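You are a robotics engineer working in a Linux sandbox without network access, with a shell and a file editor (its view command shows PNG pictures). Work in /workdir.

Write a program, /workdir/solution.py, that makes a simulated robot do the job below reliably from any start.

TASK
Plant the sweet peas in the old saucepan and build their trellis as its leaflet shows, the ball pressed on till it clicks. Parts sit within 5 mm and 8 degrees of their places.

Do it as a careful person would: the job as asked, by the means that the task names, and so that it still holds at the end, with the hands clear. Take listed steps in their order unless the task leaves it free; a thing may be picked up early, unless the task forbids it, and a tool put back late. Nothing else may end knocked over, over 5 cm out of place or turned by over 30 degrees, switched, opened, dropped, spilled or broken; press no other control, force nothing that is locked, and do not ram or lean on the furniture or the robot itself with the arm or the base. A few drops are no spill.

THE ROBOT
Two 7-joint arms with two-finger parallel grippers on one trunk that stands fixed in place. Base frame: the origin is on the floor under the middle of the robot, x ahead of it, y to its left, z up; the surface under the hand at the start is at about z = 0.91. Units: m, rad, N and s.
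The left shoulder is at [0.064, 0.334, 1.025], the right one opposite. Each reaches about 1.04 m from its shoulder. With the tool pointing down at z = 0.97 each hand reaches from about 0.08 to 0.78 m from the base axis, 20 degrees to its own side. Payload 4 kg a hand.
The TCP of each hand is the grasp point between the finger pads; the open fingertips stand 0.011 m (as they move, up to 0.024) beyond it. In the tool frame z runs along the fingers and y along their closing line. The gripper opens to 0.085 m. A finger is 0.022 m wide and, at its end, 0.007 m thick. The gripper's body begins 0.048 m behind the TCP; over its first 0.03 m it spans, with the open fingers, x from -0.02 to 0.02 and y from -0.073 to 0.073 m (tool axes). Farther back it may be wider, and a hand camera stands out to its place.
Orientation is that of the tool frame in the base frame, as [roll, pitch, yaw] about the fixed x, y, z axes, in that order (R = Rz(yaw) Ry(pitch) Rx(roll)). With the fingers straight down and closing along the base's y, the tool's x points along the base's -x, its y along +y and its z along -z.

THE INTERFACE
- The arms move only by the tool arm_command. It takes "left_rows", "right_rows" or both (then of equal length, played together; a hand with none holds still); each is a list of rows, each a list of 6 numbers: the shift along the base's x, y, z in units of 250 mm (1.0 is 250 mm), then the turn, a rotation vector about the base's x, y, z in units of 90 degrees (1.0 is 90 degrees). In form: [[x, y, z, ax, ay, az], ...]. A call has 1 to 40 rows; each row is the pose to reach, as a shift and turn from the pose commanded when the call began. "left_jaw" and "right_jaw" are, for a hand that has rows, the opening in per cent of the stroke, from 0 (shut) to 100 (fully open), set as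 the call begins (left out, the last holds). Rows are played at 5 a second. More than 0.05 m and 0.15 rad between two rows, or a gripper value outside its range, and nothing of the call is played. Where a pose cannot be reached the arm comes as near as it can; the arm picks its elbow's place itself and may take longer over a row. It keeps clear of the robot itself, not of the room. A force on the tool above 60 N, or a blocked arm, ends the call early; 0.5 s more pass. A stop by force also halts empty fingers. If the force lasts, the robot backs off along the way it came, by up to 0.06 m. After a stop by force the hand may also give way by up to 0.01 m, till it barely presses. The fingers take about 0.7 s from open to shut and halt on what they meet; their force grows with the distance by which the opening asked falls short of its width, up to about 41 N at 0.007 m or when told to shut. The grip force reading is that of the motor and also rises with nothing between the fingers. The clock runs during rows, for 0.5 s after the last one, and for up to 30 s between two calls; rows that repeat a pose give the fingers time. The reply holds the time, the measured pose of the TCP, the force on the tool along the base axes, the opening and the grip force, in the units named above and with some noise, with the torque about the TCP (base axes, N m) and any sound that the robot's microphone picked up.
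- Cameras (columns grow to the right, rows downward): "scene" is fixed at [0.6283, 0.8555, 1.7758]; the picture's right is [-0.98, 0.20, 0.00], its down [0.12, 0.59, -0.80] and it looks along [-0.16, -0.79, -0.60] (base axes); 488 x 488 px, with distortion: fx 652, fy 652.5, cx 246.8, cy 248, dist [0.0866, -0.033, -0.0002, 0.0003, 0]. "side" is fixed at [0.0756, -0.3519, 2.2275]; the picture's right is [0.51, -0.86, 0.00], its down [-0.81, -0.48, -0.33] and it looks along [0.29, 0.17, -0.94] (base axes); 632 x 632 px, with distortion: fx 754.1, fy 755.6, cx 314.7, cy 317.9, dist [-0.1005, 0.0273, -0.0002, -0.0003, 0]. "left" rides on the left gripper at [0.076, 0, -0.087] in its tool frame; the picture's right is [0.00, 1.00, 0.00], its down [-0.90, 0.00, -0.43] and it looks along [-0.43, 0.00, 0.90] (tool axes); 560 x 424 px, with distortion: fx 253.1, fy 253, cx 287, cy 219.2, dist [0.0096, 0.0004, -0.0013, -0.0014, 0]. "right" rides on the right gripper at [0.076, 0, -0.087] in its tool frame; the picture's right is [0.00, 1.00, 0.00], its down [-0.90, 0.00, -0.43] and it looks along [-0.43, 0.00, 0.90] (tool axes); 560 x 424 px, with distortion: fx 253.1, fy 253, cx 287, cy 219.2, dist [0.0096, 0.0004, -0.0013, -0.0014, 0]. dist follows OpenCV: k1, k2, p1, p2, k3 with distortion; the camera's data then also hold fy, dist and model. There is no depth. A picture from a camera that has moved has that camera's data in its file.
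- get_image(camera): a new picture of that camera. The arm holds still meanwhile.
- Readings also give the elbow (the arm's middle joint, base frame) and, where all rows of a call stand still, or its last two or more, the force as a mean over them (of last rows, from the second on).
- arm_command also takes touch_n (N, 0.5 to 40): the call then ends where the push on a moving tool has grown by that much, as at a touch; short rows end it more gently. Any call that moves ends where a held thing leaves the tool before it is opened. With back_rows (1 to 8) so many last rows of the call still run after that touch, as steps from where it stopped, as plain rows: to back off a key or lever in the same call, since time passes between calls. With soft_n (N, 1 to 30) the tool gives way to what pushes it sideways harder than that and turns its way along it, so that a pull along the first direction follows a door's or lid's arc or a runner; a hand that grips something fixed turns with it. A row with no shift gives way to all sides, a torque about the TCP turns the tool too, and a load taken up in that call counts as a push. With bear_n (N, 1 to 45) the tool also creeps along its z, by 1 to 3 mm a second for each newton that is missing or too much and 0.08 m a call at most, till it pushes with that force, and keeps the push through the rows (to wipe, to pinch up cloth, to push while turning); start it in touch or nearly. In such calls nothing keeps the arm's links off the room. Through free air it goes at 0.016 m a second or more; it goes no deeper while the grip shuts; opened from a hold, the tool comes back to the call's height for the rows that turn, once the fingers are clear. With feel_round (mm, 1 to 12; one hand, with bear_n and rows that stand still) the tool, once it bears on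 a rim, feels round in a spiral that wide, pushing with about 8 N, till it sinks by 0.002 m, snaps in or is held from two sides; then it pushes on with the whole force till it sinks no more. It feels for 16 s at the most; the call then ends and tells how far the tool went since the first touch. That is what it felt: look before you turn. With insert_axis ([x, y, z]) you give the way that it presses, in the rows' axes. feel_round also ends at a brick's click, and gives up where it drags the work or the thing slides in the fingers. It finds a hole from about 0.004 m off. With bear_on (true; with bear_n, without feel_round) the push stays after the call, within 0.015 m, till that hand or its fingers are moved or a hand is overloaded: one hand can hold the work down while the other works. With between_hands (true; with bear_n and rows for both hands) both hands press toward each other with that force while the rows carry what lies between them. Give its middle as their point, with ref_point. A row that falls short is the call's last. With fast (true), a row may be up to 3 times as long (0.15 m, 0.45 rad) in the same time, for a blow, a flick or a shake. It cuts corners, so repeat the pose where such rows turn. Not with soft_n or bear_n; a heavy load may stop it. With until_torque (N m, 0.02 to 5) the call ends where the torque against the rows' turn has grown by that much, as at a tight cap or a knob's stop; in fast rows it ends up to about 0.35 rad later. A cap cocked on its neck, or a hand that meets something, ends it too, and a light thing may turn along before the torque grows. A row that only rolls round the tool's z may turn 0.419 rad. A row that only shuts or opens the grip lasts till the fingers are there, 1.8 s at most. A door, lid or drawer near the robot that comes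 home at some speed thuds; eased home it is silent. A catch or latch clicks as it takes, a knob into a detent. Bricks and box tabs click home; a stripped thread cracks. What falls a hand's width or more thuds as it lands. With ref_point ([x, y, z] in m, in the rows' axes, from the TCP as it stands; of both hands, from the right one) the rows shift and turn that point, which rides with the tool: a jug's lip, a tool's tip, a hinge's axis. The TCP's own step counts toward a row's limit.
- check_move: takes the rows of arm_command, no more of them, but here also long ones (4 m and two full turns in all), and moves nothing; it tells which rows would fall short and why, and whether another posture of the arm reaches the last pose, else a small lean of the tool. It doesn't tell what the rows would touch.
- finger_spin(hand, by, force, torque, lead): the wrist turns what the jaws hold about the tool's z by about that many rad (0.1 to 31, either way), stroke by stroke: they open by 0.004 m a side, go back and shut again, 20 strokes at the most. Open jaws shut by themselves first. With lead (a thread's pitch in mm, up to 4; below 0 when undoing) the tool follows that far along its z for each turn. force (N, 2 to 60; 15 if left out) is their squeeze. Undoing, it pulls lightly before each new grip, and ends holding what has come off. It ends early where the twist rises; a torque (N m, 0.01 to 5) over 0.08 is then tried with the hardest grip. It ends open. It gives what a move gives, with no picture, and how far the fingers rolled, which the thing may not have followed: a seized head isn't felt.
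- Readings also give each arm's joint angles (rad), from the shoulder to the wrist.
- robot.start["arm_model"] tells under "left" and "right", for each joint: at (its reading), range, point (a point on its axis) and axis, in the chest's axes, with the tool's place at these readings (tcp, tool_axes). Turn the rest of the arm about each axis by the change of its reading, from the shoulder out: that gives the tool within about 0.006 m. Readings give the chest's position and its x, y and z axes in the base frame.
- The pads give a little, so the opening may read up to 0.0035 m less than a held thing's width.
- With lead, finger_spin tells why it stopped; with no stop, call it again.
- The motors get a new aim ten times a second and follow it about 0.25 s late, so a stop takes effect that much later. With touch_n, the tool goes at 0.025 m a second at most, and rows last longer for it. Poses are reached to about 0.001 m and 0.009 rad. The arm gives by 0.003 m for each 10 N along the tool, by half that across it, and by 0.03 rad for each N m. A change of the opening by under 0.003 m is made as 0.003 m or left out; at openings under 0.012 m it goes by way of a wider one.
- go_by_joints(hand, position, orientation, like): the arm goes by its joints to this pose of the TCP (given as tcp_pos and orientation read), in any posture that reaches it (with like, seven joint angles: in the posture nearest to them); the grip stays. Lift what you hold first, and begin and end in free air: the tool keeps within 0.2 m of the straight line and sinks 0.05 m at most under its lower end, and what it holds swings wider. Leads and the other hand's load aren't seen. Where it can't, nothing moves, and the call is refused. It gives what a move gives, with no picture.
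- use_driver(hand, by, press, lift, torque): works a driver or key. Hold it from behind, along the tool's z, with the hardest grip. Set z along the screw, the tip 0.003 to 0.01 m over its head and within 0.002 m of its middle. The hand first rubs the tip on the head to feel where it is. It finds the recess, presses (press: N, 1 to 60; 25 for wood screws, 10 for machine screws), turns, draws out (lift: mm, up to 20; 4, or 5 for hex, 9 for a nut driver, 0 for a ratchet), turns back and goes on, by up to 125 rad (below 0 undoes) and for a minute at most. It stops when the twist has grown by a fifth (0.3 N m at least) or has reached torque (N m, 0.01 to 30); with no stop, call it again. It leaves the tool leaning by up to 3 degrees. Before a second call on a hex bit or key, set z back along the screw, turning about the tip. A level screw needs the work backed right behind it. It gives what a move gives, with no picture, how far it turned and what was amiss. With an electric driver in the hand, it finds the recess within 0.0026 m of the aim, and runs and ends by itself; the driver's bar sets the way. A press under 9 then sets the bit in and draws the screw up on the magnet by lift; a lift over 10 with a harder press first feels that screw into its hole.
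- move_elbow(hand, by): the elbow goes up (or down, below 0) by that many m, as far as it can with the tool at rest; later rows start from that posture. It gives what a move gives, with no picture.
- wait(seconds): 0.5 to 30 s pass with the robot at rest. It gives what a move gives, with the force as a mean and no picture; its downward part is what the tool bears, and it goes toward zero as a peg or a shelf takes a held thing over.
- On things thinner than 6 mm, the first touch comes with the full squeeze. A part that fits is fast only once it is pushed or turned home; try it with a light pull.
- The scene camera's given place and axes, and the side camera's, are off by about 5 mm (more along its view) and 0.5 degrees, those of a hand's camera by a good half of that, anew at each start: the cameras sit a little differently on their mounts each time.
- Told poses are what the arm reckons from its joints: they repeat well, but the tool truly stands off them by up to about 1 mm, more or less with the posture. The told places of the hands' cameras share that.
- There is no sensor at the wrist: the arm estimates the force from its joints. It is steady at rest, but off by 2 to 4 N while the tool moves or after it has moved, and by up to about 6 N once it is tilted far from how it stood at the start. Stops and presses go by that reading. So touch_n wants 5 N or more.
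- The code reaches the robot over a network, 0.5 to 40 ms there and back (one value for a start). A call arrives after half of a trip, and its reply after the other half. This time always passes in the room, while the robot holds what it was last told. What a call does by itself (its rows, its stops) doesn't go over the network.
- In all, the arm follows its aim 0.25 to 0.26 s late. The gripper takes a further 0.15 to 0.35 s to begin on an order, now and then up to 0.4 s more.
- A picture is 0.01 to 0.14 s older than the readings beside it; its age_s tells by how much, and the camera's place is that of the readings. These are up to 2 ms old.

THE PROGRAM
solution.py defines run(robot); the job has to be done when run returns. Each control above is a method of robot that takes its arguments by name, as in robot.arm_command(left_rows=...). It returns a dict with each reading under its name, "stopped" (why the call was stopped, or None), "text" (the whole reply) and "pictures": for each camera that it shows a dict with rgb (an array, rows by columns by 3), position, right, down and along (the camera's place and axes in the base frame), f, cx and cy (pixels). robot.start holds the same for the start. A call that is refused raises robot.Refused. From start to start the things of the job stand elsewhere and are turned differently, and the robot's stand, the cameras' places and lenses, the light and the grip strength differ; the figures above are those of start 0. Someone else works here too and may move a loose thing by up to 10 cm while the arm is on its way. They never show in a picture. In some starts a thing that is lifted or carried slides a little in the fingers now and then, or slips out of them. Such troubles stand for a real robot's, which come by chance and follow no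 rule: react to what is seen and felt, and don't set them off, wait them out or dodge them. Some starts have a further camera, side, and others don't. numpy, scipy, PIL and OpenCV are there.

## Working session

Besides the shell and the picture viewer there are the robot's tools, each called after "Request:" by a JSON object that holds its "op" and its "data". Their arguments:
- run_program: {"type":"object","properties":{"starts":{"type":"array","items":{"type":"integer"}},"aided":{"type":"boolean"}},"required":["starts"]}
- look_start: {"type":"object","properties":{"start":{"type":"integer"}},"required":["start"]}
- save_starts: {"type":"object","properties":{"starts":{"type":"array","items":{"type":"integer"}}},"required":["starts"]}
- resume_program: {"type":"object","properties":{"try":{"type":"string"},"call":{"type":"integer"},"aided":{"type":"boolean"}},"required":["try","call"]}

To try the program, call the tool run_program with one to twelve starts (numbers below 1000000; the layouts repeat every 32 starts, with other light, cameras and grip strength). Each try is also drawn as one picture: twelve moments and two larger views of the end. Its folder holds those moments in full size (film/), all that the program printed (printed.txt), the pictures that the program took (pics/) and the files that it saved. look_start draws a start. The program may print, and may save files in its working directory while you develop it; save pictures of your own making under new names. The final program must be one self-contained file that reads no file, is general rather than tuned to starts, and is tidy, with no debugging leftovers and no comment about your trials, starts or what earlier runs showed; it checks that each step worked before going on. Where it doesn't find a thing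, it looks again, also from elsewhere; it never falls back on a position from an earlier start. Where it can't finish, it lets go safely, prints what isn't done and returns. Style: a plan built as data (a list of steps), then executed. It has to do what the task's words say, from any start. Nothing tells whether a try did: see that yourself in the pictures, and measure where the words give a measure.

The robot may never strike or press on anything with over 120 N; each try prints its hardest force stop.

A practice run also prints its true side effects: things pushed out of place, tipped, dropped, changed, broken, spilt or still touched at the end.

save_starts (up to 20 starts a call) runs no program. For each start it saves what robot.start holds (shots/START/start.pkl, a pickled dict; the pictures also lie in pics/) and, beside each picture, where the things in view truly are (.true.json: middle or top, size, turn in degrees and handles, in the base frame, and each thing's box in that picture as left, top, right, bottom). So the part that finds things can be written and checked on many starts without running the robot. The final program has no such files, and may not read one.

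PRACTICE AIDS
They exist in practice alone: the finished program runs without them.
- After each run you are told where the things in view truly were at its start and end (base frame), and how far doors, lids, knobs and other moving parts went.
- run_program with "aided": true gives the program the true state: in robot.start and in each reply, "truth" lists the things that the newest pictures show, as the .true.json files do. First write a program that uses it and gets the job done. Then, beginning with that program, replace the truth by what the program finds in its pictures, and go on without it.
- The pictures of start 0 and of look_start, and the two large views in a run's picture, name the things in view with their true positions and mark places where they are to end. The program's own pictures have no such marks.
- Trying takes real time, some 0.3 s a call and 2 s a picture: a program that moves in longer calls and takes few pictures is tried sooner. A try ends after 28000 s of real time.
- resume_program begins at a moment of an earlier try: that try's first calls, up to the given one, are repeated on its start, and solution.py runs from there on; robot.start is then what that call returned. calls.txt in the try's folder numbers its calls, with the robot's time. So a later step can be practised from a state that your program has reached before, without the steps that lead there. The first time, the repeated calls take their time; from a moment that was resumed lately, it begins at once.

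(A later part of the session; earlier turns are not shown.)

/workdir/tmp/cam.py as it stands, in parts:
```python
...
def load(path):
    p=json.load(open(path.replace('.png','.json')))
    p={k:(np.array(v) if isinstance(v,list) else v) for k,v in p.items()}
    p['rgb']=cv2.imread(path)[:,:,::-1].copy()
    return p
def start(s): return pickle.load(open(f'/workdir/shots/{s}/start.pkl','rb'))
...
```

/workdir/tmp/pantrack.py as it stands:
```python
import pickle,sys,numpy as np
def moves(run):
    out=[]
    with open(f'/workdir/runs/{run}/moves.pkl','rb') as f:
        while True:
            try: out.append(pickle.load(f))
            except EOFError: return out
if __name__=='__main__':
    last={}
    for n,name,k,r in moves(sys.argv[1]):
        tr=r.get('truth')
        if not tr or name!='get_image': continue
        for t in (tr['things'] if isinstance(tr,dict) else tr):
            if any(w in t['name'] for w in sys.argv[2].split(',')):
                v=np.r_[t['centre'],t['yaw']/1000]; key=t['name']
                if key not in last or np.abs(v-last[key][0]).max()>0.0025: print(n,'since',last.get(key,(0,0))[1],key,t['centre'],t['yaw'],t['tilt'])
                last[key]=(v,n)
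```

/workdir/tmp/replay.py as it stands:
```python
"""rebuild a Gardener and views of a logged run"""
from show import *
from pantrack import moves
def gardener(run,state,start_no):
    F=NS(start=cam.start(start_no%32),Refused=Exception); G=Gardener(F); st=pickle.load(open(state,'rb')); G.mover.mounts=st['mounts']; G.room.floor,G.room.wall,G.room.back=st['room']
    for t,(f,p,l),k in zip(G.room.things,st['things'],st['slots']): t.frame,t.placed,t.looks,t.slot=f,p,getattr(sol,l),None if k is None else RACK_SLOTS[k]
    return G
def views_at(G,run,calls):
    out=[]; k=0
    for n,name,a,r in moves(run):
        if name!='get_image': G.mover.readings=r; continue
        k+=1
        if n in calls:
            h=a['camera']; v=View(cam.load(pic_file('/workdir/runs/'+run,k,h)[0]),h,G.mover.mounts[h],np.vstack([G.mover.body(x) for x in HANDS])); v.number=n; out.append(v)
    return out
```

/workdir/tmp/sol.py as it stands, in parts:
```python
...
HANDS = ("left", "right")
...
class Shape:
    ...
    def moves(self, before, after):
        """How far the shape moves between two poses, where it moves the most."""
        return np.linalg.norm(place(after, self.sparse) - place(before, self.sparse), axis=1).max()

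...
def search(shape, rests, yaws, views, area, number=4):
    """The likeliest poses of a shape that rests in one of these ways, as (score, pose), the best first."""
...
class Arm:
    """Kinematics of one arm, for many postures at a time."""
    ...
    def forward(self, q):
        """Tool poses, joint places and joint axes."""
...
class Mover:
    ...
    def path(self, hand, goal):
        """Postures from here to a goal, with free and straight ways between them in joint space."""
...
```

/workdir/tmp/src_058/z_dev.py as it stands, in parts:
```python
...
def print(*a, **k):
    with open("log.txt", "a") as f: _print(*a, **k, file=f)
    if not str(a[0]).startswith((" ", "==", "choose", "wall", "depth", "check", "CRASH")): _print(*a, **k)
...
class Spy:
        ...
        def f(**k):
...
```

Request:
{"op": "run_program", "data": {"starts": [28,82,416,525,526,534,535,537,542,517,514,531], "aided": true}}

```text
start 28: the program ran to its end; ended at 629 s after 445 calls; force stops 0; side effects: none; picture: runs/063_start28/film.png
truly, at the start (base frame, m): old red saucepan middle [0.452, -0.025, 0.962], turned -90.0 degrees; white trellis hoop middle [0.369, -0.351, 0.918], turned -94.0 degrees; sweet pea seedling middle [0.293, -0.021, 0.951], turned -35.0 degrees; blue trellis hoop middle [0.552, 0.129, 0.918], turned -88.0 degrees; sweet pea seedling middle [0.279, -0.167, 0.951], turned -99.0 degrees; beaded cane middle [0.575, -0.346, 1.06], turned -74.0 degrees; sweet pea label middle [0.589, -0.394, 0.962], turned -74.0 degrees; sweet pea seedling middle [0.616, -0.146, 0.951], turned 61.0 degrees; beaded cane middle [0.561, -0.298, 1.06], turned -74.0 degrees; beaded cane middle [0.546, -0.25, 1.06], turned -74.0 degrees; green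 trellis dome middle [0.385, 0.155, 0.948], turned -80.0 degrees; yellow ball finial middle [0.348, -0.224, 0.925], turned -33.0 degrees; cane rack middle [0.568, -0.322, 0.93], turned -74.0 degrees; trellis leaflet middle [0.766, -0.06, 1.043], turned -90.0 degrees; small pink saucer middle [0.602, 0.33, 0.919], turned -90.0 degrees; bare succulent middle [0.722, 0.27, 0.945], turned -90.0 degrees
truly, at the end (base frame, m): old red saucepan middle [0.452, -0.025, 0.962], turned -90.0 degrees; white trellis hoop middle [0.451, -0.088, 1.156], turned 30.0 degrees; sweet pea seedling middle [0.471, -0.057, 0.991], turned -50.0 degrees; blue trellis hoop middle [0.457, -0.092, 1.083], turned -90.0 degrees; sweet pea seedling middle [0.411, -0.091, 0.991], turned -120.0 degrees; beaded cane middle [0.42, -0.146, 1.07], turned -59.0 degrees; sweet pea label middle [0.388, -0.126, 0.997], turned -92.0 degrees; sweet pea seedling middle [0.471, -0.124, 0.991], turned 74.0 degrees; beaded cane middle [0.42, -0.035, 1.07], turned -30.0 degrees; beaded cane middle [0.516, -0.09, 1.07], turned -45.0 degrees; green trellis dome middle [0.468, -0.09, 1.237], turned -90.0 degrees; yellow ball finial middle [0.452, -0.09, 1.283], turned -153.0 degrees; small pink saucer middle [0.602, 0.33, 0.919], turned -90.0 degrees; bare succulent middle [0.722, 0.27, 0.945], turned -90.0 degrees
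All steps are done.

start 82: the program ran to its end; ended at 615 s after 449 calls; force stops 0; side effects: none; picture: runs/063_start82/film.png
truly, at the start (base frame, m): old red saucepan middle [0.452, -0.025, 0.962], turned -90.0 degrees; white trellis hoop middle [0.345, -0.286, 0.918], turned -92.0 degrees; sweet pea seedling middle [0.285, -0.078, 0.951], turned 38.0 degrees; blue trellis hoop middle [0.527, 0.161, 0.918], turned -75.0 degrees; sweet pea seedling middle [0.609, -0.092, 0.951], turned -57.0 degrees; beaded cane middle [0.519, -0.359, 1.06], turned -91.0 degrees; sweet pea label middle [0.518, -0.409, 0.962], turned -91.0 degrees; sweet pea seedling middle [0.324, -0.167, 0.951], turned 3.0 degrees; beaded cane middle [0.519, -0.309, 1.06], turned -91.0 degrees; beaded cane middle [0.52, -0.259, 1.06], turned -91.0 degrees; green trellis dome middle [0.335, 0.126, 0.948], turned -91.0 degrees; yellow ball finial middle [0.606, -0.332, 0.925], turned 119.0 degrees; cane rack middle [0.519, -0.334, 0.93], turned -91.0 degrees; trellis leaflet middle [0.766, -0.06, 1.043], turned -90.0 degrees; small pink saucer middle [0.602, 0.33, 0.919], turned -90.0 degrees; bare succulent middle [0.722, 0.27, 0.945], turned -90.0 degrees
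truly, at the end (base frame, m): old red saucepan middle [0.452, -0.025, 0.962], turned -90.0 degrees; white trellis hoop middle [0.451, -0.092, 1.156], turned 150.0 degrees; sweet pea seedling middle [0.413, -0.091, 0.991], turned 20.0 degrees; blue trellis hoop middle [0.455, -0.091, 1.083], turned -90.0 degrees; sweet pea seedling middle [0.472, -0.124, 0.991], turned -55.0 degrees; beaded cane middle [0.42, -0.146, 1.07], turned -74.0 degrees; sweet pea label middle [0.387, -0.127, 0.997], turned -90.0 degrees; sweet pea seedling middle [0.472, -0.056, 0.991], turned 0.0 degrees; beaded cane middle [0.42, -0.035, 1.07], turned -61.0 degrees; beaded cane middle [0.516, -0.09, 1.07], turned -60.0 degrees; green trellis dome middle [0.468, -0.089, 1.237], turned -89.0 degrees; yellow ball finial middle [0.452, -0.09, 1.283], turned -129.0 degrees
Step 'press on the ball': the ball has slid in the fingers.
Step 'press on the ball': the ball has slid in the fingers.
All steps are done.

start 416: the program ran to its end; ended at 661 s after 453 calls; force stops 0; side effects: none; picture: runs/063_start416/film.png
truly, at the start (base frame, m): old red saucepan middle [0.496, -0.034, 0.962], turned -85.0 degrees; white trellis hoop middle [0.315, -0.343, 0.918], turned 177.0 degrees; sweet pea seedling middle [0.304, -0.021, 0.951], turned -93.0 degrees; blue trellis hoop middle [0.561, 0.131, 0.918], turned -73.0 degrees; sweet pea seedling middle [0.334, -0.111, 0.951], turned -55.0 degrees; beaded cane middle [0.477, -0.391, 1.06], turned -77.0 degrees; sweet pea label middle [0.487, -0.44, 0.962], turned -78.0 degrees; sweet pea seedling middle [0.33, -0.203, 0.951], turned -175.0 degrees; beaded cane middle [0.466, -0.342, 1.06], turned -77.0 degrees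; beaded cane middle [0.455, -0.293, 1.06], turned -77.0 degrees; green trellis dome middle [0.34, 0.119, 0.948], turned -83.0 degrees; yellow ball finial middle [0.265, -0.224, 0.925], turned -154.0 degrees; cane rack middle [0.471, -0.366, 0.93], turned -78.0 degrees; trellis leaflet middle [0.766, -0.06, 1.043], turned -90.0 degrees
truly, at the end (base frame, m): old red saucepan middle [0.496, -0.034, 0.962], turned -85.0 degrees; white trellis hoop middle [0.503, -0.099, 1.156], turned -85.0 degrees; sweet pea seedling middle [0.461, -0.102, 0.991], turned -119.0 degrees; blue trellis hoop middle [0.505, -0.101, 1.083], turned -84.0 degrees; sweet pea seedling middle [0.519, -0.062, 0.991], turned -52.0 degrees; beaded cane middle [0.474, -0.158, 1.07], turned -56.0 degrees; sweet pea label middle [0.44, -0.14, 0.998], turned -84.0 degrees; sweet pea seedling middle [0.523, -0.132, 0.991], turned -175.0 degrees; beaded cane middle [0.465, -0.047, 1.07], turned -25.0 degrees; beaded cane middle [0.565, -0.094, 1.07], turned -39.0 degrees; green trellis dome middle [0.494, -0.114, 1.237], turned 155.0 degrees; yellow ball finial middle [0.501, -0.1, 1.283], turned -177.0 degrees; trellis leaflet middle [0.766, -0.06, 1.043], turned -90.0 degrees
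Step 'slide on the white hoop': the white hoop has slid in the fingers.
All steps are done.

start 525: the program ran to its end; ended at 633 s after 452 calls; force stops 0; side effects: none; picture: runs/063_start525/film.png
truly, at the start (base frame, m): old red saucepan middle [0.452, -0.025, 0.962], turned -90.0 degrees; white trellis hoop middle [0.337, -0.381, 0.918], turned 130.0 degrees; sweet pea seedling middle [0.318, -0.013, 0.951], turned -100.0 degrees; blue trellis hoop middle [0.571, 0.116, 0.918], turned -92.0 degrees; sweet pea seedling middle [0.589, -0.173, 0.951], turned 146.0 degrees; beaded cane middle [0.539, -0.362, 1.06], turned -100.0 degrees; sweet pea label middle [0.53, -0.411, 0.962], turned -100.0 degrees; sweet pea seedling middle [0.336, -0.23, 0.951], turned 1.0 degrees; beaded cane middle [0.548, -0.313, 1.06], turned -100.0 degrees; beaded cane middle [0.556, -0.263, 1.06], turned -100.0 degrees; green trellis dome middle [0.392, 0.16, 0.948], turned -100.0 degrees; yellow ball finial middle [0.312, -0.137, 0.925], turned -46.0 degrees; cane rack middle [0.543, -0.337, 0.93], turned -100.0 degrees; trellis leaflet middle [0.766, -0.06, 1.043], turned -90.0 degrees; small pink saucer middle [0.602, 0.33, 0.919], turned -90.0 degrees; bare succulent middle [0.722, 0.27, 0.945], turned -90.0 degrees
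truly, at the end (base frame, m): old red saucepan middle [0.452, -0.025, 0.962], turned -90.0 degrees; white trellis hoop middle [0.454, -0.09, 1.156], turned -90.0 degrees; sweet pea seedling middle [0.472, -0.055, 0.991], turned -116.0 degrees; blue trellis hoop middle [0.456, -0.089, 1.083], turned -90.0 degrees; sweet pea seedling middle [0.471, -0.125, 0.991], turned 164.0 degrees; beaded cane middle [0.42, -0.145, 1.07], turned -76.0 degrees; sweet pea label middle [0.388, -0.127, 0.997], turned -91.0 degrees; sweet pea seedling middle [0.412, -0.089, 0.991], turned 18.0 degrees; beaded cane middle [0.42, -0.035, 1.07], turned -44.0 degrees; beaded cane middle [0.516, -0.09, 1.07], turned -76.0 degrees; green trellis dome middle [0.444, -0.104, 1.237], turned 150.0 degrees; yellow ball finial middle [0.452, -0.09, 1.283], turned -164.0 degrees
Step 'slide on the blue hoop': the blue hoop has slid in the fingers.
All steps are done.

start 526: the program ran to its end; ended at 636 s after 440 calls; force stops 0; side effects: none; picture: runs/063_start526/film.png
truly, at the start (base frame, m): old red saucepan middle [0.452, -0.025, 0.962], turned -90.0 degrees; white trellis hoop middle [0.312, -0.383, 0.918], turned 114.0 degrees; sweet pea seedling middle [0.629, -0.166, 0.951], turned 164.0 degrees; blue trellis hoop middle [0.557, 0.108, 0.918], turned -106.0 degrees; sweet pea seedling middle [0.322, -0.08, 0.951], turned 98.0 degrees; beaded cane middle [0.477, -0.383, 1.06], turned -93.0 degrees; sweet pea label middle [0.474, -0.433, 0.962], turned -93.0 degrees; sweet pea seedling middle [0.296, -0.222, 0.951], turned 111.0 degrees; beaded cane middle [0.479, -0.333, 1.06], turned -93.0 degrees; beaded cane middle [0.481, -0.283, 1.06], turned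 -93.0 degrees; green trellis dome middle [0.387, 0.154, 0.948], turned -90.0 degrees; yellow ball finial middle [0.363, -0.245, 0.925], turned 38.0 degrees; cane rack middle [0.478, -0.358, 0.93], turned -93.0 degrees; trellis leaflet middle [0.766, -0.06, 1.043], turned -90.0 degrees; small pink saucer middle [0.602, 0.33, 0.919], turned -90.0 degrees; bare succulent middle [0.722, 0.27, 0.945], turned -90.0 degrees
truly, at the end (base frame, m): old red saucepan middle [0.452, -0.025, 0.962], turned -90.0 degrees; white trellis hoop middle [0.454, -0.09, 1.156], turned -90.0 degrees; sweet pea seedling middle [0.472, -0.124, 0.991], turned -179.0 degrees; blue trellis hoop middle [0.456, -0.09, 1.083], turned -90.0 degrees; sweet pea seedling middle [0.473, -0.054, 0.991], turned 93.0 degrees; beaded cane middle [0.42, -0.146, 1.07], turned -59.0 degrees; sweet pea label middle [0.388, -0.126, 0.997], turned -93.0 degrees; sweet pea seedling middle [0.411, -0.09, 0.991], turned 114.0 degrees; beaded cane middle [0.42, -0.035, 1.07], turned -43.0 degrees; beaded cane middle [0.516, -0.09, 1.07], turned -60.0 degrees; green trellis dome middle [0.444, -0.104, 1.237], turned 150.0 degrees; yellow ball finial middle [0.452, -0.09, 1.283], turned -117.0 degrees
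All steps are done.

start 534: the program ran to its end; ended at 596 s after 426 calls; force stops 0; side effects: none; picture: runs/063_start534/film.png
truly, at the start (base frame, m): old red saucepan middle [0.452, -0.025, 0.962], turned -90.0 degrees; white trellis hoop middle [0.329, -0.389, 0.918], turned 78.0 degrees; sweet pea seedling middle [0.291, -0.192, 0.951], turned 169.0 degrees; blue trellis hoop middle [0.511, 0.092, 0.918], turned -83.0 degrees; sweet pea seedling middle [0.369, -0.245, 0.951], turned 92.0 degrees; beaded cane middle [0.494, -0.384, 1.06], turned -101.0 degrees; sweet pea label middle [0.484, -0.433, 0.962], turned -102.0 degrees; sweet pea seedling middle [0.626, -0.24, 0.951], turned -31.0 degrees; beaded cane middle [0.504, -0.335, 1.06], turned -101.0 degrees; beaded cane middle [0.514, -0.286, 1.06], turned -101.0 degrees; green trellis dome middle [0.345, 0.145, 0.948], turned -92.0 degrees; yellow ball finial middle [0.296, -0.078, 0.925], turned -13.0 degrees; cane rack middle [0.499, -0.36, 0.93], turned -102.0 degrees; trellis leaflet middle [0.766, -0.06, 1.043], turned -90.0 degrees; small pink saucer middle [0.602, 0.33, 0.919], turned -90.0 degrees; bare succulent middle [0.722, 0.27, 0.945], turned -90.0 degrees
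truly, at the end (base frame, m): old red saucepan middle [0.452, -0.025, 0.962], turned -90.0 degrees; white trellis hoop middle [0.451, -0.092, 1.156], turned 150.0 degrees; sweet pea seedling middle [0.473, -0.124, 0.991], turned 167.0 degrees; blue trellis hoop middle [0.455, -0.091, 1.083], turned -90.0 degrees; sweet pea seedling middle [0.473, -0.054, 0.991], turned 119.0 degrees; beaded cane middle [0.42, -0.146, 1.07], turned -75.0 degrees; sweet pea label middle [0.388, -0.126, 0.997], turned -91.0 degrees; sweet pea seedling middle [0.413, -0.09, 0.991], turned 1.0 degrees; beaded cane middle [0.42, -0.035, 1.07], turned -30.0 degrees; beaded cane middle [0.516, -0.09, 1.07], turned -75.0 degrees; green trellis dome middle [0.468, -0.09, 1.237], turned -91.0 degrees; yellow ball finial middle [0.452, -0.09, 1.283], turned -140.0 degrees
All steps are done.

start 535: the program ran to its end; ended at 624 s after 460 calls; force stops 0; side effects: none; picture: runs/063_start535/film.png
truly, at the start (base frame, m): old red saucepan middle [0.456, -0.022, 0.962], turned -89.0 degrees; white trellis hoop middle [0.327, -0.401, 0.918], turned -88.0 degrees; sweet pea seedling middle [0.307, -0.043, 0.951], turned 3.0 degrees; blue trellis hoop middle [0.546, 0.099, 0.918], turned -99.0 degrees; sweet pea seedling middle [0.362, -0.218, 0.951], turned 105.0 degrees; beaded cane middle [0.494, -0.386, 1.06], turned -107.0 degrees; sweet pea label middle [0.479, -0.434, 0.962], turned -107.0 degrees; sweet pea seedling middle [0.304, -0.156, 0.951], turned 9.0 degrees; beaded cane middle [0.509, -0.339, 1.06], turned -107.0 degrees; beaded cane middle [0.524, -0.291, 1.06], turned -107.0 degrees; green trellis dome middle [0.35, 0.107, 0.948], turned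 -94.0 degrees; yellow ball finial middle [0.275, -0.099, 0.925], turned 174.0 degrees; cane rack middle [0.502, -0.362, 0.93], turned -107.0 degrees; trellis leaflet middle [0.766, -0.06, 1.043], turned -90.0 degrees; small pink saucer middle [0.602, 0.33, 0.919], turned -90.0 degrees; bare succulent middle [0.722, 0.27, 0.945], turned -90.0 degrees
truly, at the end (base frame, m): old red saucepan middle [0.456, -0.022, 0.962], turned -89.0 degrees; white trellis hoop middle [0.456, -0.085, 1.156], turned 30.0 degrees; sweet pea seedling middle [0.475, -0.052, 0.991], turned -10.0 degrees; blue trellis hoop middle [0.458, -0.087, 1.083], turned -89.0 degrees; sweet pea seedling middle [0.478, -0.12, 0.991], turned 108.0 degrees; beaded cane middle [0.425, -0.143, 1.07], turned -74.0 degrees; sweet pea label middle [0.394, -0.123, 0.998], turned -90.0 degrees; sweet pea seedling middle [0.417, -0.088, 0.991], turned 13.0 degrees; beaded cane middle [0.424, -0.032, 1.07], turned -36.0 degrees; beaded cane middle [0.521, -0.086, 1.07], turned -75.0 degrees; green trellis dome middle [0.473, -0.087, 1.237], turned -90.0 degrees; yellow ball finial middle [0.457, -0.087, 1.283], turned -131.0 degrees
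Step 'slide on the white hoop': the white hoop has slid in the fingers.
Step 'slide on the white hoop': the white hoop has slid in the fingers.
The dome is not where it was; looking for it.
Step 'set the dome on the canes': the dome has slid in the fingers.
All steps are done.

start 537: the program ran to its end; ended at 639 s after 451 calls; force stops 0; side effects: none; picture: runs/063_start537/film.png
truly, at the start (base frame, m): old red saucepan middle [0.469, -0.033, 0.962], turned -96.0 degrees; white trellis hoop middle [0.365, -0.37, 0.918], turned 53.0 degrees; sweet pea seedling middle [0.31, -0.019, 0.951], turned -96.0 degrees; blue trellis hoop middle [0.565, 0.081, 0.918], turned -85.0 degrees; sweet pea seedling middle [0.319, -0.087, 0.951], turned -87.0 degrees; beaded cane middle [0.538, -0.366, 1.06], turned -82.0 degrees; sweet pea label middle [0.545, -0.415, 0.962], turned -82.0 degrees; sweet pea seedling middle [0.338, -0.235, 0.951], turned 90.0 degrees; beaded cane middle [0.532, -0.316, 1.06], turned -82.0 degrees; beaded cane middle [0.525, -0.267, 1.06], turned -82.0 degrees; green trellis dome middle [0.4, 0.163, 0.948], turned -104.0 degrees; yellow ball finial middle [0.323, -0.175, 0.925], turned -13.0 degrees; cane rack middle [0.535, -0.341, 0.93], turned -82.0 degrees; trellis leaflet middle [0.76, -0.044, 1.043], turned -90.0 degrees; small pink saucer middle [0.602, 0.33, 0.919], turned -90.0 degrees; bare succulent middle [0.722, 0.27, 0.945], turned -90.0 degrees
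truly, at the end (base frame, m): old red saucepan middle [0.469, -0.033, 0.962], turned -96.0 degrees; white trellis hoop middle [0.461, -0.099, 1.156], turned 144.0 degrees; sweet pea seedling middle [0.477, -0.134, 0.991], turned -120.0 degrees; blue trellis hoop middle [0.465, -0.101, 1.083], turned -96.0 degrees; sweet pea seedling middle [0.486, -0.065, 0.991], turned -97.0 degrees; beaded cane middle [0.425, -0.149, 1.07], turned -38.0 degrees; sweet pea label middle [0.394, -0.127, 0.998], turned -100.0 degrees; sweet pea seedling middle [0.421, -0.093, 0.991], turned 112.0 degrees; beaded cane middle [0.436, -0.039, 1.07], turned -50.0 degrees; beaded cane middle [0.526, -0.104, 1.07], turned -53.0 degrees; green trellis dome middle [0.478, -0.099, 1.237], turned -96.0 degrees; yellow ball finial middle [0.462, -0.098, 1.283], turned -137.0 degrees; trellis leaflet middle [0.76, -0.044, 1.043], turned -90.0 degrees
All steps are done.

start 542: the program ran to its end; ended at 586 s after 422 calls; force stops 0; side effects: none; picture: runs/063_start542/film.png
truly, at the start (base frame, m): old red saucepan middle [0.452, -0.025, 0.962], turned -90.0 degrees; white trellis hoop middle [0.362, -0.368, 0.918], turned -120.0 degrees; sweet pea seedling middle [0.322, -0.018, 0.951], turned -101.0 degrees; blue trellis hoop middle [0.565, 0.128, 0.918], turned -90.0 degrees; sweet pea seedling middle [0.306, -0.168, 0.951], turned 151.0 degrees; beaded cane middle [0.563, -0.343, 1.06], turned -95.0 degrees; sweet pea label middle [0.559, -0.392, 0.962], turned -95.0 degrees; sweet pea seedling middle [0.421, -0.227, 0.951], turned -132.0 degrees; beaded cane middle [0.567, -0.293, 1.06], turned -95.0 degrees; beaded cane middle [0.572, -0.243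, 1.06], turned -95.0 degrees; green trellis dome middle [0.4, 0.166, 0.948], turned -72.0 degrees; yellow ball finial middle [0.335, -0.236, 0.925], turned 145.0 degrees; cane rack middle [0.565, -0.318, 0.93], turned -95.0 degrees; small pink saucer middle [0.602, 0.33, 0.919], turned -90.0 degrees
truly, at the end (base frame, m): old red saucepan middle [0.452, -0.025, 0.962], turned -90.0 degrees; white trellis hoop middle [0.451, -0.088, 1.156], turned 30.0 degrees; sweet pea seedling middle [0.472, -0.126, 0.991], turned -123.0 degrees; blue trellis hoop middle [0.455, -0.091, 1.083], turned -89.0 degrees; sweet pea seedling middle [0.412, -0.091, 0.991], turned 159.0 degrees; beaded cane middle [0.42, -0.146, 1.07], turned -76.0 degrees; sweet pea label middle [0.389, -0.126, 0.998], turned -90.0 degrees; sweet pea seedling middle [0.472, -0.055, 0.991], turned -121.0 degrees; beaded cane middle [0.42, -0.035, 1.07], turned -44.0 degrees; beaded cane middle [0.516, -0.09, 1.07], turned -76.0 degrees; green trellis dome middle [0.444, -0.076, 1.237], turned 30.0 degrees; yellow ball finial middle [0.452, -0.09, 1.283], turned -164.0 degrees
All steps are done.

start 517: the program ran to its end; ended at 627 s after 455 calls; force stops 0; side effects: none; picture: runs/063_start517/film.png
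truly, at the start (base frame, m): old red saucepan middle [0.452, -0.025, 0.962], turned -90.0 degrees; white trellis hoop middle [0.313, -0.413, 0.918], turned 140.0 degrees; sweet pea seedling middle [0.317, -0.019, 0.951], turned -56.0 degrees; blue trellis hoop middle [0.545, 0.13, 0.918], turned -92.0 degrees; sweet pea seedling middle [0.433, -0.223, 0.951], turned -115.0 degrees; beaded cane middle [0.544, -0.367, 1.06], turned -97.0 degrees; sweet pea label middle [0.538, -0.417, 0.962], turned -97.0 degrees; sweet pea seedling middle [0.279, -0.164, 0.951], turned 176.0 degrees; beaded cane middle [0.55, -0.318, 1.06], turned -97.0 degrees; beaded cane middle [0.556, -0.268, 1.06], turned -97.0 degrees; green trellis dome middle [0.338, 0.099, 0.948], turned -89.0 degrees; yellow ball finial middle [0.453, -0.29, 0.925], turned -161.0 degrees; cane rack middle [0.547, -0.342, 0.93], turned -97.0 degrees; small pink saucer middle [0.602, 0.33, 0.919], turned -90.0 degrees; trellis leaflet middle [0.766, -0.06, 1.043], turned -90.0 degrees
truly, at the end (base frame, m): old red saucepan middle [0.452, -0.025, 0.962], turned -90.0 degrees; white trellis hoop middle [0.454, -0.09, 1.156], turned -90.0 degrees; sweet pea seedling middle [0.472, -0.126, 0.991], turned -77.0 degrees; blue trellis hoop middle [0.456, -0.09, 1.083], turned -89.0 degrees; sweet pea seedling middle [0.471, -0.055, 0.991], turned -105.0 degrees; beaded cane middle [0.42, -0.145, 1.07], turned -74.0 degrees; sweet pea label middle [0.388, -0.126, 0.997], turned -91.0 degrees; sweet pea seedling middle [0.411, -0.09, 0.991], turned 166.0 degrees; beaded cane middle [0.42, -0.035, 1.07], turned -59.0 degrees; beaded cane middle [0.516, -0.09, 1.07], turned -76.0 degrees; green trellis dome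 middle [0.468, -0.09, 1.237], turned -91.0 degrees; yellow ball finial middle [0.452, -0.09, 1.283], turned -125.0 degrees
The white hoop has slipped out of the fingers.
All steps are done.

start 514: the program ran to its end; ended at 674 s after 455 calls; force stops 0; side effects: none; picture: runs/063_start514/film.png
truly, at the start (base frame, m): old red saucepan middle [0.468, -0.031, 0.962], turned -92.0 degrees; white trellis hoop middle [0.357, -0.374, 0.918], turned -70.0 degrees; sweet pea seedling middle [0.618, -0.161, 0.951], turned -65.0 degrees; blue trellis hoop middle [0.564, 0.101, 0.918], turned -106.0 degrees; sweet pea seedling middle [0.297, -0.08, 0.951], turned -115.0 degrees; beaded cane middle [0.537, -0.377, 1.06], turned -90.0 degrees; sweet pea label middle [0.537, -0.427, 0.962], turned -90.0 degrees; sweet pea seedling middle [0.3, -0.202, 0.951], turned -102.0 degrees; beaded cane middle [0.538, -0.327, 1.06], turned -90.0 degrees; beaded cane middle [0.538, -0.277, 1.06], turned -90.0 degrees; green trellis dome middle [0.356, 0.114, 0.948], turned -91.0 degrees; yellow ball finial middle [0.409, -0.24, 0.925], turned 96.0 degrees; cane rack middle [0.537, -0.352, 0.93], turned -90.0 degrees
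truly, at the end (base frame, m): old red saucepan middle [0.468, -0.031, 0.962], turned -92.0 degrees; white trellis hoop middle [0.465, -0.094, 1.156], turned 28.0 degrees; sweet pea seedling middle [0.486, -0.062, 0.991], turned -61.0 degrees; blue trellis hoop middle [0.469, -0.097, 1.083], turned -92.0 degrees; sweet pea seedling middle [0.484, -0.131, 0.991], turned -138.0 degrees; beaded cane middle [0.432, -0.151, 1.07], turned -76.0 degrees; sweet pea label middle [0.401, -0.13, 0.997], turned -96.0 degrees; sweet pea seedling middle [0.425, -0.095, 0.991], turned -94.0 degrees; beaded cane middle [0.435, -0.04, 1.07], turned -34.0 degrees; beaded cane middle [0.53, -0.098, 1.07], turned -62.0 degrees; green trellis dome middle [0.457, -0.109, 1.237], turned 148.0 degrees; yellow ball finial middle [0.466, -0.096, 1.283], turned -128.0 degrees
Step 'set the dome on the canes': the dome has slid in the fingers.
All steps are done.

start 531: the program ran to its end; ended at 603 s after 424 calls; force stops 0; side effects: none; picture: runs/063_start531/film.png
truly, at the start (base frame, m): old red saucepan middle [0.407, -0.125, 0.962], turned -88.0 degrees; white trellis hoop middle [0.308, -0.521, 0.918], turned -53.0 degrees; sweet pea seedling middle [0.25, -0.295, 0.951], turned 110.0 degrees; blue trellis hoop middle [0.498, 0.023, 0.918], turned -53.0 degrees; sweet pea seedling middle [0.569, -0.161, 0.951], turned -11.0 degrees; beaded cane middle [0.493, -0.459, 1.06], turned -108.0 degrees; sweet pea label middle [0.478, -0.506, 0.962], turned -108.0 degrees; sweet pea seedling middle [0.559, -0.259, 0.951], turned -133.0 degrees; beaded cane middle [0.509, -0.411, 1.06], turned -108.0 degrees; beaded cane middle [0.524, -0.363, 1.06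], turned -108.0 degrees; green trellis dome middle [0.285, 0.007, 0.948], turned -88.0 degrees; yellow ball finial middle [0.218, -0.36, 0.925], turned -67.0 degrees; cane rack middle [0.501, -0.435, 0.93], turned -108.0 degrees; trellis leaflet middle [0.715, -0.178, 1.043], turned -90.0 degrees; bare succulent middle [0.672, 0.17, 0.945], turned -90.0 degrees; small pink saucer middle [0.552, 0.23, 0.919], turned -90.0 degrees
truly, at the end (base frame, m): old red saucepan middle [0.407, -0.125, 0.962], turned -88.0 degrees; white trellis hoop middle [0.408, -0.188, 1.156], turned 32.0 degrees; sweet pea seedling middle [0.369, -0.19, 0.991], turned 126.0 degrees; blue trellis hoop middle [0.413, -0.19, 1.083], turned -88.0 degrees; sweet pea seedling middle [0.428, -0.154, 0.991], turned -8.0 degrees; beaded cane middle [0.379, -0.247, 1.07], turned -57.0 degrees; sweet pea label middle [0.345, -0.229, 0.998], turned -88.0 degrees; sweet pea seedling middle [0.431, -0.223, 0.991], turned -132.0 degrees; beaded cane middle [0.376, -0.136, 1.07], turned -13.0 degrees; beaded cane middle [0.473, -0.188, 1.07], turned -75.0 degrees; green trellis dome middle [0.425, -0.19, 1.237], turned -88.0 degrees; yellow ball finial middle [0.409, -0.19, 1.283], turned -145.0 degrees
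All steps are done.
```

```bash
cd /workdir/tmp && cat > qe4.py <<'E'
from replay import *
import glob,os,re
np.set_printoptions(precision=2,suppress=True,linewidth=220)
for run in sorted(glob.glob('/workdir/runs/'+sys.argv[1]+'_*')):
    wall=float(re.search(r'^wall (\S+)',open(run+'/log.txt').read(),re.M)[1]); run=os.path.basename(run); no=int(run.split('start')[1])%32
    arms={h:Arm(cam.start(no),h) for h in HANDS}; dev=[(0,0)]; cl=[]; ex=[]
    for n,name,k,o in moves(run):
        if name=='get_image': continue
        cl.append((o['right_elbow'][1]-wall,n,name[:3])); ex.append(min(o['right_elbow'][0],o['left_elbow'][0]))
        if name=='go_by_joints':
            h=k['hand']; J=arms[h].forward(np.array([k['like'],o[h+'_joint angles']]))[1]; dev.append((np.linalg.norm(J[0,3]-J[1,3]),n))
    print(run,'wall %.3f'%wall,'max dev %.3f #%d'%max(dev),'elbow-wall %.3f #%d %s'%min(cl),'min x %.2f'%min(ex))
E
python qe4.py 063; python qe4.py 057; grep -h -c "REFUSED\|no path\|CRASH" ../runs/063_*/log.txt | paste -sd' '
```

```text
063_start28 wall -0.497 max dev 0.014 #46 elbow-wall 0.070 #3 go_ min x -0.13
063_start416 wall -0.497 max dev 0.009 #185 elbow-wall 0.105 #3 go_ min x -0.13
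063_start514 wall -0.497 max dev 0.022 #43 elbow-wall 0.132 #238 go_ min x -0.13
063_start517 wall -0.499 max dev 0.015 #387 elbow-wall 0.107 #4 go_ min x -0.14
063_start525 wall -0.499 max dev 0.023 #6 elbow-wall 0.078 #6 go_ min x -0.13
063_start526 wall -0.497 max dev 0.014 #148 elbow-wall 0.120 #44 go_ min x -0.14
063_start531 wall -0.597 max dev 0.017 #39 elbow-wall 0.132 #151 arm min x -0.13
063_start534 wall -0.499 max dev 0.014 #349 elbow-wall 0.103 #6 go_ min x -0.13
063_start535 wall -0.499 max dev 0.015 #287 elbow-wall 0.099 #372 arm min x -0.12
063_start537 wall -0.501 max dev 0.020 #305 elbow-wall 0.112 #8 go_ min x -0.14
063_start542 wall -0.497 max dev 0.013 #16 elbow-wall 0.108 #5 go_ min x -0.13
063_start82 wall -0.499 max dev 0.012 #18 elbow-wall 0.070 #3 go_ min x -0.12
057_start176 wall -0.597 max dev 0.019 #398 elbow-wall 0.126 #356 go_ min x -0.23
057_start177 wall -0.497 max dev 0.063 #384 elbow-wall 0.094 #3 go_ min x -0.23
057_start178 wall -0.499 max dev 0.013 #372 elbow-wall 0.114 #5 go_ min x -0.17
057_start181 wall -0.547 max dev 0.018 #294 elbow-wall 0.114 #3 go_ min x -0.19
057_start183 wall -0.499 max dev 0.011 #17 elbow-wall 0.114 #169 go_ min x -0.24
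057_start184 wall -0.499 max dev 0.025 #157 elbow-wall 0.090 #3 go_ min x -0.18
057_start185 wall -0.497 max dev 0.022 #43 elbow-wall 0.129 #325 go_ min x -0.24
057_start187 wall -0.547 max dev 0.023 #6 elbow-wall 0.090 #6 go_ min x -0.18
057_start480 wall -0.499 max dev 0.023 #39 elbow-wall 0.117 #42 go_ min x -0.19
057_start481 wall -0.547 max dev 0.026 #4 elbow-wall 0.068 #4 go_ min x -0.19
057_start482 wall -0.497 max dev 0.013 #25 elbow-wall 0.104 #3 go_ min x -0.22
057_start483 wall -0.599 max dev 0.024 #7 elbow-wall 0.105 #49 go_ min x -0.10
1 0 0 0 0 0 0 1 0 0 0 1
```

```bash
cd /workdir/tmp && python - <<'E'
from replay import *
import glob,os,re
np.set_printoptions(precision=2,suppress=True,linewidth=220)
rows=[]
for run in sorted(glob.glob('/workdir/runs/05[3457]_*')+glob.glob('/workdir/runs/063_*')):
    if not os.path.exists(run+'/moves.pkl'): continue
    wall=float(re.search(r'^wall (\S+)',open(run+'/log.txt').read(),re.M)[1]); run=os.path.basename(run); no=int(run.split('start')[1])%32
    A=Arm(cam.start(no),'right'); seq=[]; first=None
    for n,name,k,o in moves(run):
        if n>12: break
        if first is None and 'right_elbow' in o: first=(o['right_elbow'][1]-wall,np.array(o['right_joint angles']))
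        if name=='go_by_joints' and k['hand']=='right':
            J=A.forward(np.array([k['like'],o['right_joint angles']]))[1]; seq.append((o['right_elbow'][1]-wall,J[0,3,1]-J[1,3,1]+o['right_elbow'][1]-wall,n))
    rows.append((min(seq)[0],run,no,cam.start(no)['right_elbow'][1]-wall,first,seq))
for r in sorted(rows,key=lambda r:r[0])[:12]: print(r[1],r[2],'layout start %.3f'%r[3],'first %.3f'%r[4][0],r[4][1],' '.join('#%d %.3f(%.3f)'%(n,a,b) for a,b,n in r[5][:6]))
print([(n,round(cam.start(n)['right_elbow'][1],2)) for n in range(32)])
E
grep -h "REFUSED\|no path\|CRASH" ../runs/063_*/log.txt | cut -c1-330; grep -n "def survey" -A42 ../src/h_eyes.py
```

```text
057_start481 1 layout start 0.211 first 0.078 [-1.36  0.35 -1.94  1.45  0.34  1.81  2.62] #4 0.068(0.089) #5 0.098(0.119) #8 0.120(0.121) #9 0.122(0.126)
055_start463 15 layout start 0.122 first 0.072 [-1.4   0.36 -1.98  1.46  0.34  1.81  2.62] #6 0.070(0.092) #7 0.106(0.127) #8 0.097(0.120) #12 0.113(0.121)
055_start454 6 layout start 0.070 first 0.067 [-0.9   0.3  -1.54  1.33  0.31  1.78  2.57] #4 0.078(0.080) #5 0.088(0.105) #6 0.128(0.136) #7 0.166(0.169) #8 0.120(0.133) #12 0.173(0.172)
063_start525 13 layout start 0.100 first 0.082 [-1.17  0.23 -1.64  1.39  0.24  1.76  2.71] #6 0.078(0.098) #7 0.138(0.148) #8 0.116(0.133)
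063_start28 28 layout start 0.070 first 0.070 [ 2.1  -0.3   1.46  1.38  0.31  1.78  2.57] #6 0.083(0.088) #7 0.122(0.119) #8 0.122(0.121) #9 0.141(0.142)
057_start187 27 layout start 0.128 first 0.099 [-1.03  0.33 -1.68  1.37  0.34  1.8   2.56] #6 0.090(0.108) #7 0.134(0.150) #12 0.108(0.124)
054_start86 22 layout start 0.116 first 0.086 [-1.05  0.22 -1.54  1.37  0.23  1.76  2.7 ] #4 0.092(0.103) #5 0.093(0.110) #6 0.124(0.137) #7 0.115(0.132) #11 0.170(0.167) #12 0.227(0.223)
063_start534 22 layout start 0.118 first 0.111 [ 1.16 -0.15  0.9   1.49  0.12  1.75  2.9 ] #6 0.103(0.102) #7 0.114(0.114) #12 0.164(0.164)
053_start384 0 layout start 0.140 first 0.078 [ 1.4  -0.22  0.74  1.39  0.16  1.92  2.52] #4 0.133(0.131) #5 0.104(0.104) #6 0.112(0.116) #10 0.150(0.152) #11 0.162(0.162)
053_start416 0 layout start 0.140 first 0.105 [ 1.32 -0.16  0.73  1.36  0.11  1.9   2.58] #4 0.123(0.126) #5 0.106(0.106) #6 0.119(0.122) #10 0.152(0.153) #11 0.162(0.161)
055_start453 5 layout start 0.164 first 0.082 [ 1.44 -0.22  0.76  1.31  0.16  1.98  2.52] #5 0.106(0.106) #6 0.116(0.117) #7 0.144(0.152) #10 0.163(0.163)
063_start416 0 layout start 0.140 first 0.105 [ 1.32 -0.16  0.73  1.36  0.11  1.9   2.58] #4 0.123(0.126) #5 0.106(0.106) #6 0.119(0.122) #10 0.152(0.153) #11 0.162(0.161)
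[(0, -0.36), (1, -0.34), (2, -0.23), (3, -0.5), (4, -0.4), (5, -0.33), (6, -0.43), (7, -0.21), (8, -0.41), (9, -0.43), (10, -0.31), (11, -0.22), (12, -0.39), (13, -0.4), (14, -0.42), (15, -0.43), (16, -0.23), (17, -0.33), (18, -0.33), (19, -0.33), (20, -0.31), (21, -0.34), (22, -0.38), (23, -0.4), (24, -0.4), (25, -0.34), (26, -0.39), (27, -0.42), (28, -0.43), (29, -0.42), (30, -0.36), (31, -0.4)]
  REFUSED 427 go_by_joints it found no way there; nothing moved {'position': [0.417, 0.04, 1.21], 'orientation': [0.0, -1.309, 1.833], 'like': [-0.309, 0.404, -0.39, 2.346, -1.898, 1.557, 2.789]} [-0.354  0.056 -0.412  2.117 -1.564  1.281  2.815]
  REFUSED 357 go_by_joints it found no way there; nothing moved {'position': [0.316, 0.139, 1.147], 'orientation': [3.032, -1.033, 1.44], 'like': [-0.244, 0.07, -1.126, 2.007, 1.929, -0.357, -1.6]} [-0.033  0.241 -1.216  2.107  1.593  0.18  -1.477]
  REFUSED 155 go_by_joints it found no way there; nothing moved {'position': [0.515, -0.2, 1.376], 'orientation': [-1.766, 1.375, -1.799], 'like': [-0.073, -0.315, -0.551, 1.957, -1.598, -0.478, -1.552]} [-0.26  -0.426 -0.382  1.965 -0.796 -0.072 -2.018]
290:    def survey(self):
291-        """Find everything from above, then learn from close looks at the pan how the cameras sit."""
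292-        mover, room = self.mover, self.room
293-        views = [mover.view(hand) for hand in HANDS]
294-        with suppress(Trouble):
295-            room.measure(views)
296-        for hand in HANDS:
297-            mover.rise_clear(hand)
298-        views = self.look_round(room.things, views, least=2)
299-        room.floor = TABLE
300-        for hand, directions in CALIBRATION.items():
301-            for direction in directions:
302-                views += mover.watch(hand, place(self.pan.frame, FERRULES), 0.24, near_to(*direction))
303-        sharp = [thing for thing in room.things if thing.shape in (PAN, BLUE_HOOP, WHITE_HOOP, DOME)]
304-        self.heed(views, *sharp)
305-        mover.mounts = fit([self.resting(thing, thing.frame) for thing in sharp], views, calibrate=True)
306-        for view in views:
307-            view.frame = view.told @ mover.mounts[view.hand]
308-        room.measure(views)
309-        ball = next(thing for thing in room.things if thing.shape is BALL)
310-        views += self.look_at(ball.frame, 0.25, [ball])
311-        for thing in room.things:
312-            if thing.slot is None:
313-                self.confirm(thing, views)
```

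```bash
cd /workdir && grep -n "def look_round" -A32 src/h_eyes.py; grep -n "rise_clear" src/*.py; cd tmp; python - <<'E'
from replay import *
np.set_printoptions(precision=2,suppress=True,linewidth=220)
A=Arm(cam.start(0),'right'); print(A.low,A.high)
q=np.array(cam.start(0)['right_joint angles']); T,J,ax=A.forward(q[None]); print(T[0,:3,2],ax[0,6])
print(np.array([cam.start(n)['right_joint angles'][6] for n in range(32)])); print(np.array([cam.start(n)['left_joint angles'][6] for n in range(32)]))
import pickle
O=pickle.load(open('qe2.pkl','rb')); dev=np.array([o[0] for o in O]); Q=np.array([o[10] for o in O]); ok=dev<0.04
S=np.minimum(Q-A.low,A.high-Q)
for j in (0,2,3,4,6):
    rest=np.delete(S,j,1).min(1)>0.5
    print('joint',j+1,[ '%.2f: %d %.3f %.3f'%(lo,m.sum(),np.median(dev[m]),dev[m].max()) for lo,hi in((0,.15),(.15,.25),(.25,.35),(.35,.5),(.5,.7),(.7,9)) for m in [ok&rest&(S[:,j]>=lo)&(S[:,j]<hi)] if m.any()])
E
```

```text
186:    def look_round(self, things, views=(), least=0, fallen=False):
187-        """Look from one place after another till all these things are found."""
188-        views = list(views)
189-        for count, (hand, target, azimuth, elevation) in enumerate(SURVEY, 1):
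190-            views += self.mover.watch(hand, (*target, TABLE + 0.05), 0.4, near_to(azimuth, elevation), self.room.things)
191-            if views and count >= least and all([self.spot(thing, views, TOP, fallen) for thing in things]):
192-                return views
193-            missing = [thing for thing in things if thing.frame is None]
194-            if self.rack in things and any(thing.shape in (CANE, LABEL) for thing in missing):
195-                for thing in things:
196-                    if thing.shape in (RACK, CANE, LABEL):
197-                        thing.frame = thing.slot = None
198-        raise Trouble("not found: " + ", ".join(thing.name for thing in missing))
199-
200-    def look_at(self, frame, distance, ignore, elevation=70):
201-        """A view of the table at this place, if a free hand can get there."""
202-        direction = near_to(170, elevation) if elevation > 60 else near_to(90, elevation)
203-        return self.mover.watch(nearer_hand(frame), (*frame[:2, 3], TABLE + 0.04), distance, direction, ignore)
204-
205-    def spot(self, thing, views, area, fallen):
206-        """Whether a thing's place is known, or can be told from these views."""
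207-        if thing.frame is not None or self.find_racked(thing, views, fallen):
208-            return True
209-        if thing.shape is LABEL:
210-            return fallen and self.find_fallen_label(thing, views, area)
211-        return self.find(thing, views, area, fallen)
212-
213-    def find_fallen_label(self, label, views, area):
214-        """Streaks in the table can look like it, so a close look at a face has to agree; that joins the views."""
215-        def agree(some):
216-            guess = self.resting(label, label.frame)
217-            fit([guess], some)
218-            return guess.share > 0.5 or sum(guess.count) < 40
src/f_mover.py:331:    def rise_clear(self, hand):
src/h_eyes.py:297:            mover.rise_clear(hand)
[-3.05 -2.2  -3.05  0.03 -3.05 -2.04 -3.05] [3.05 2.2  3.05 2.53 3.05 2.04 3.05]
[ 0.  0. -1.] [-0. -0.  1.]
[ 2.96 -2.89 -2.67  2.55  2.82  2.98  2.58 -2.69  2.42  2.57 -2.71 -2.66  2.57  2.75  2.54  2.52 -2.59  2.98  2.98 -2.85 -2.67 -2.88  2.96  2.56  2.5   2.92  2.52  2.54  2.57  2.57  2.94  2.56]
[2.38 2.38 2.35 2.4  2.4  2.38 2.47 2.45 2.36 2.45 2.4  2.33 2.46 2.44 2.41 2.51 2.26 2.47 2.48 2.33 2.27 2.42 2.45 2.22 2.41 2.4  2.46 2.46 2.42 2.43 2.51 2.41]
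joint 1 ['0.15: 1 0.003 0.003', '0.25: 3 0.011 0.011', '0.35: 20 0.009 0.024', '0.50: 30 0.006 0.018', '0.70: 3975 0.002 0.028']
joint 3 ['0.00: 1 0.021 0.021', '0.25: 7 0.015 0.022', '0.35: 16 0.013 0.019', '0.50: 34 0.011 0.019', '0.70: 3971 0.002 0.028']
joint 4 ['0.00: 35 0.006 0.027', '0.15: 149 0.003 0.030', '0.25: 310 0.002 0.027', '0.35: 652 0.002 0.023', '0.50: 1352 0.002 0.021', '0.70: 2653 0.002 0.028']
joint 5 ['0.00: 4 0.012 0.017', '0.15: 24 0.005 0.016', '0.25: 29 0.003 0.012', '0.35: 38 0.003 0.008', '0.50: 80 0.003 0.016', '0.70: 3925 0.002 0.028']
joint 7 ['0.00: 3 0.004 0.005', '0.15: 28 0.003 0.023', '0.25: 110 0.003 0.017', '0.35: 175 0.002 0.024', '0.50: 217 0.002 0.015', '0.70: 3788 0.002 0.028']
```

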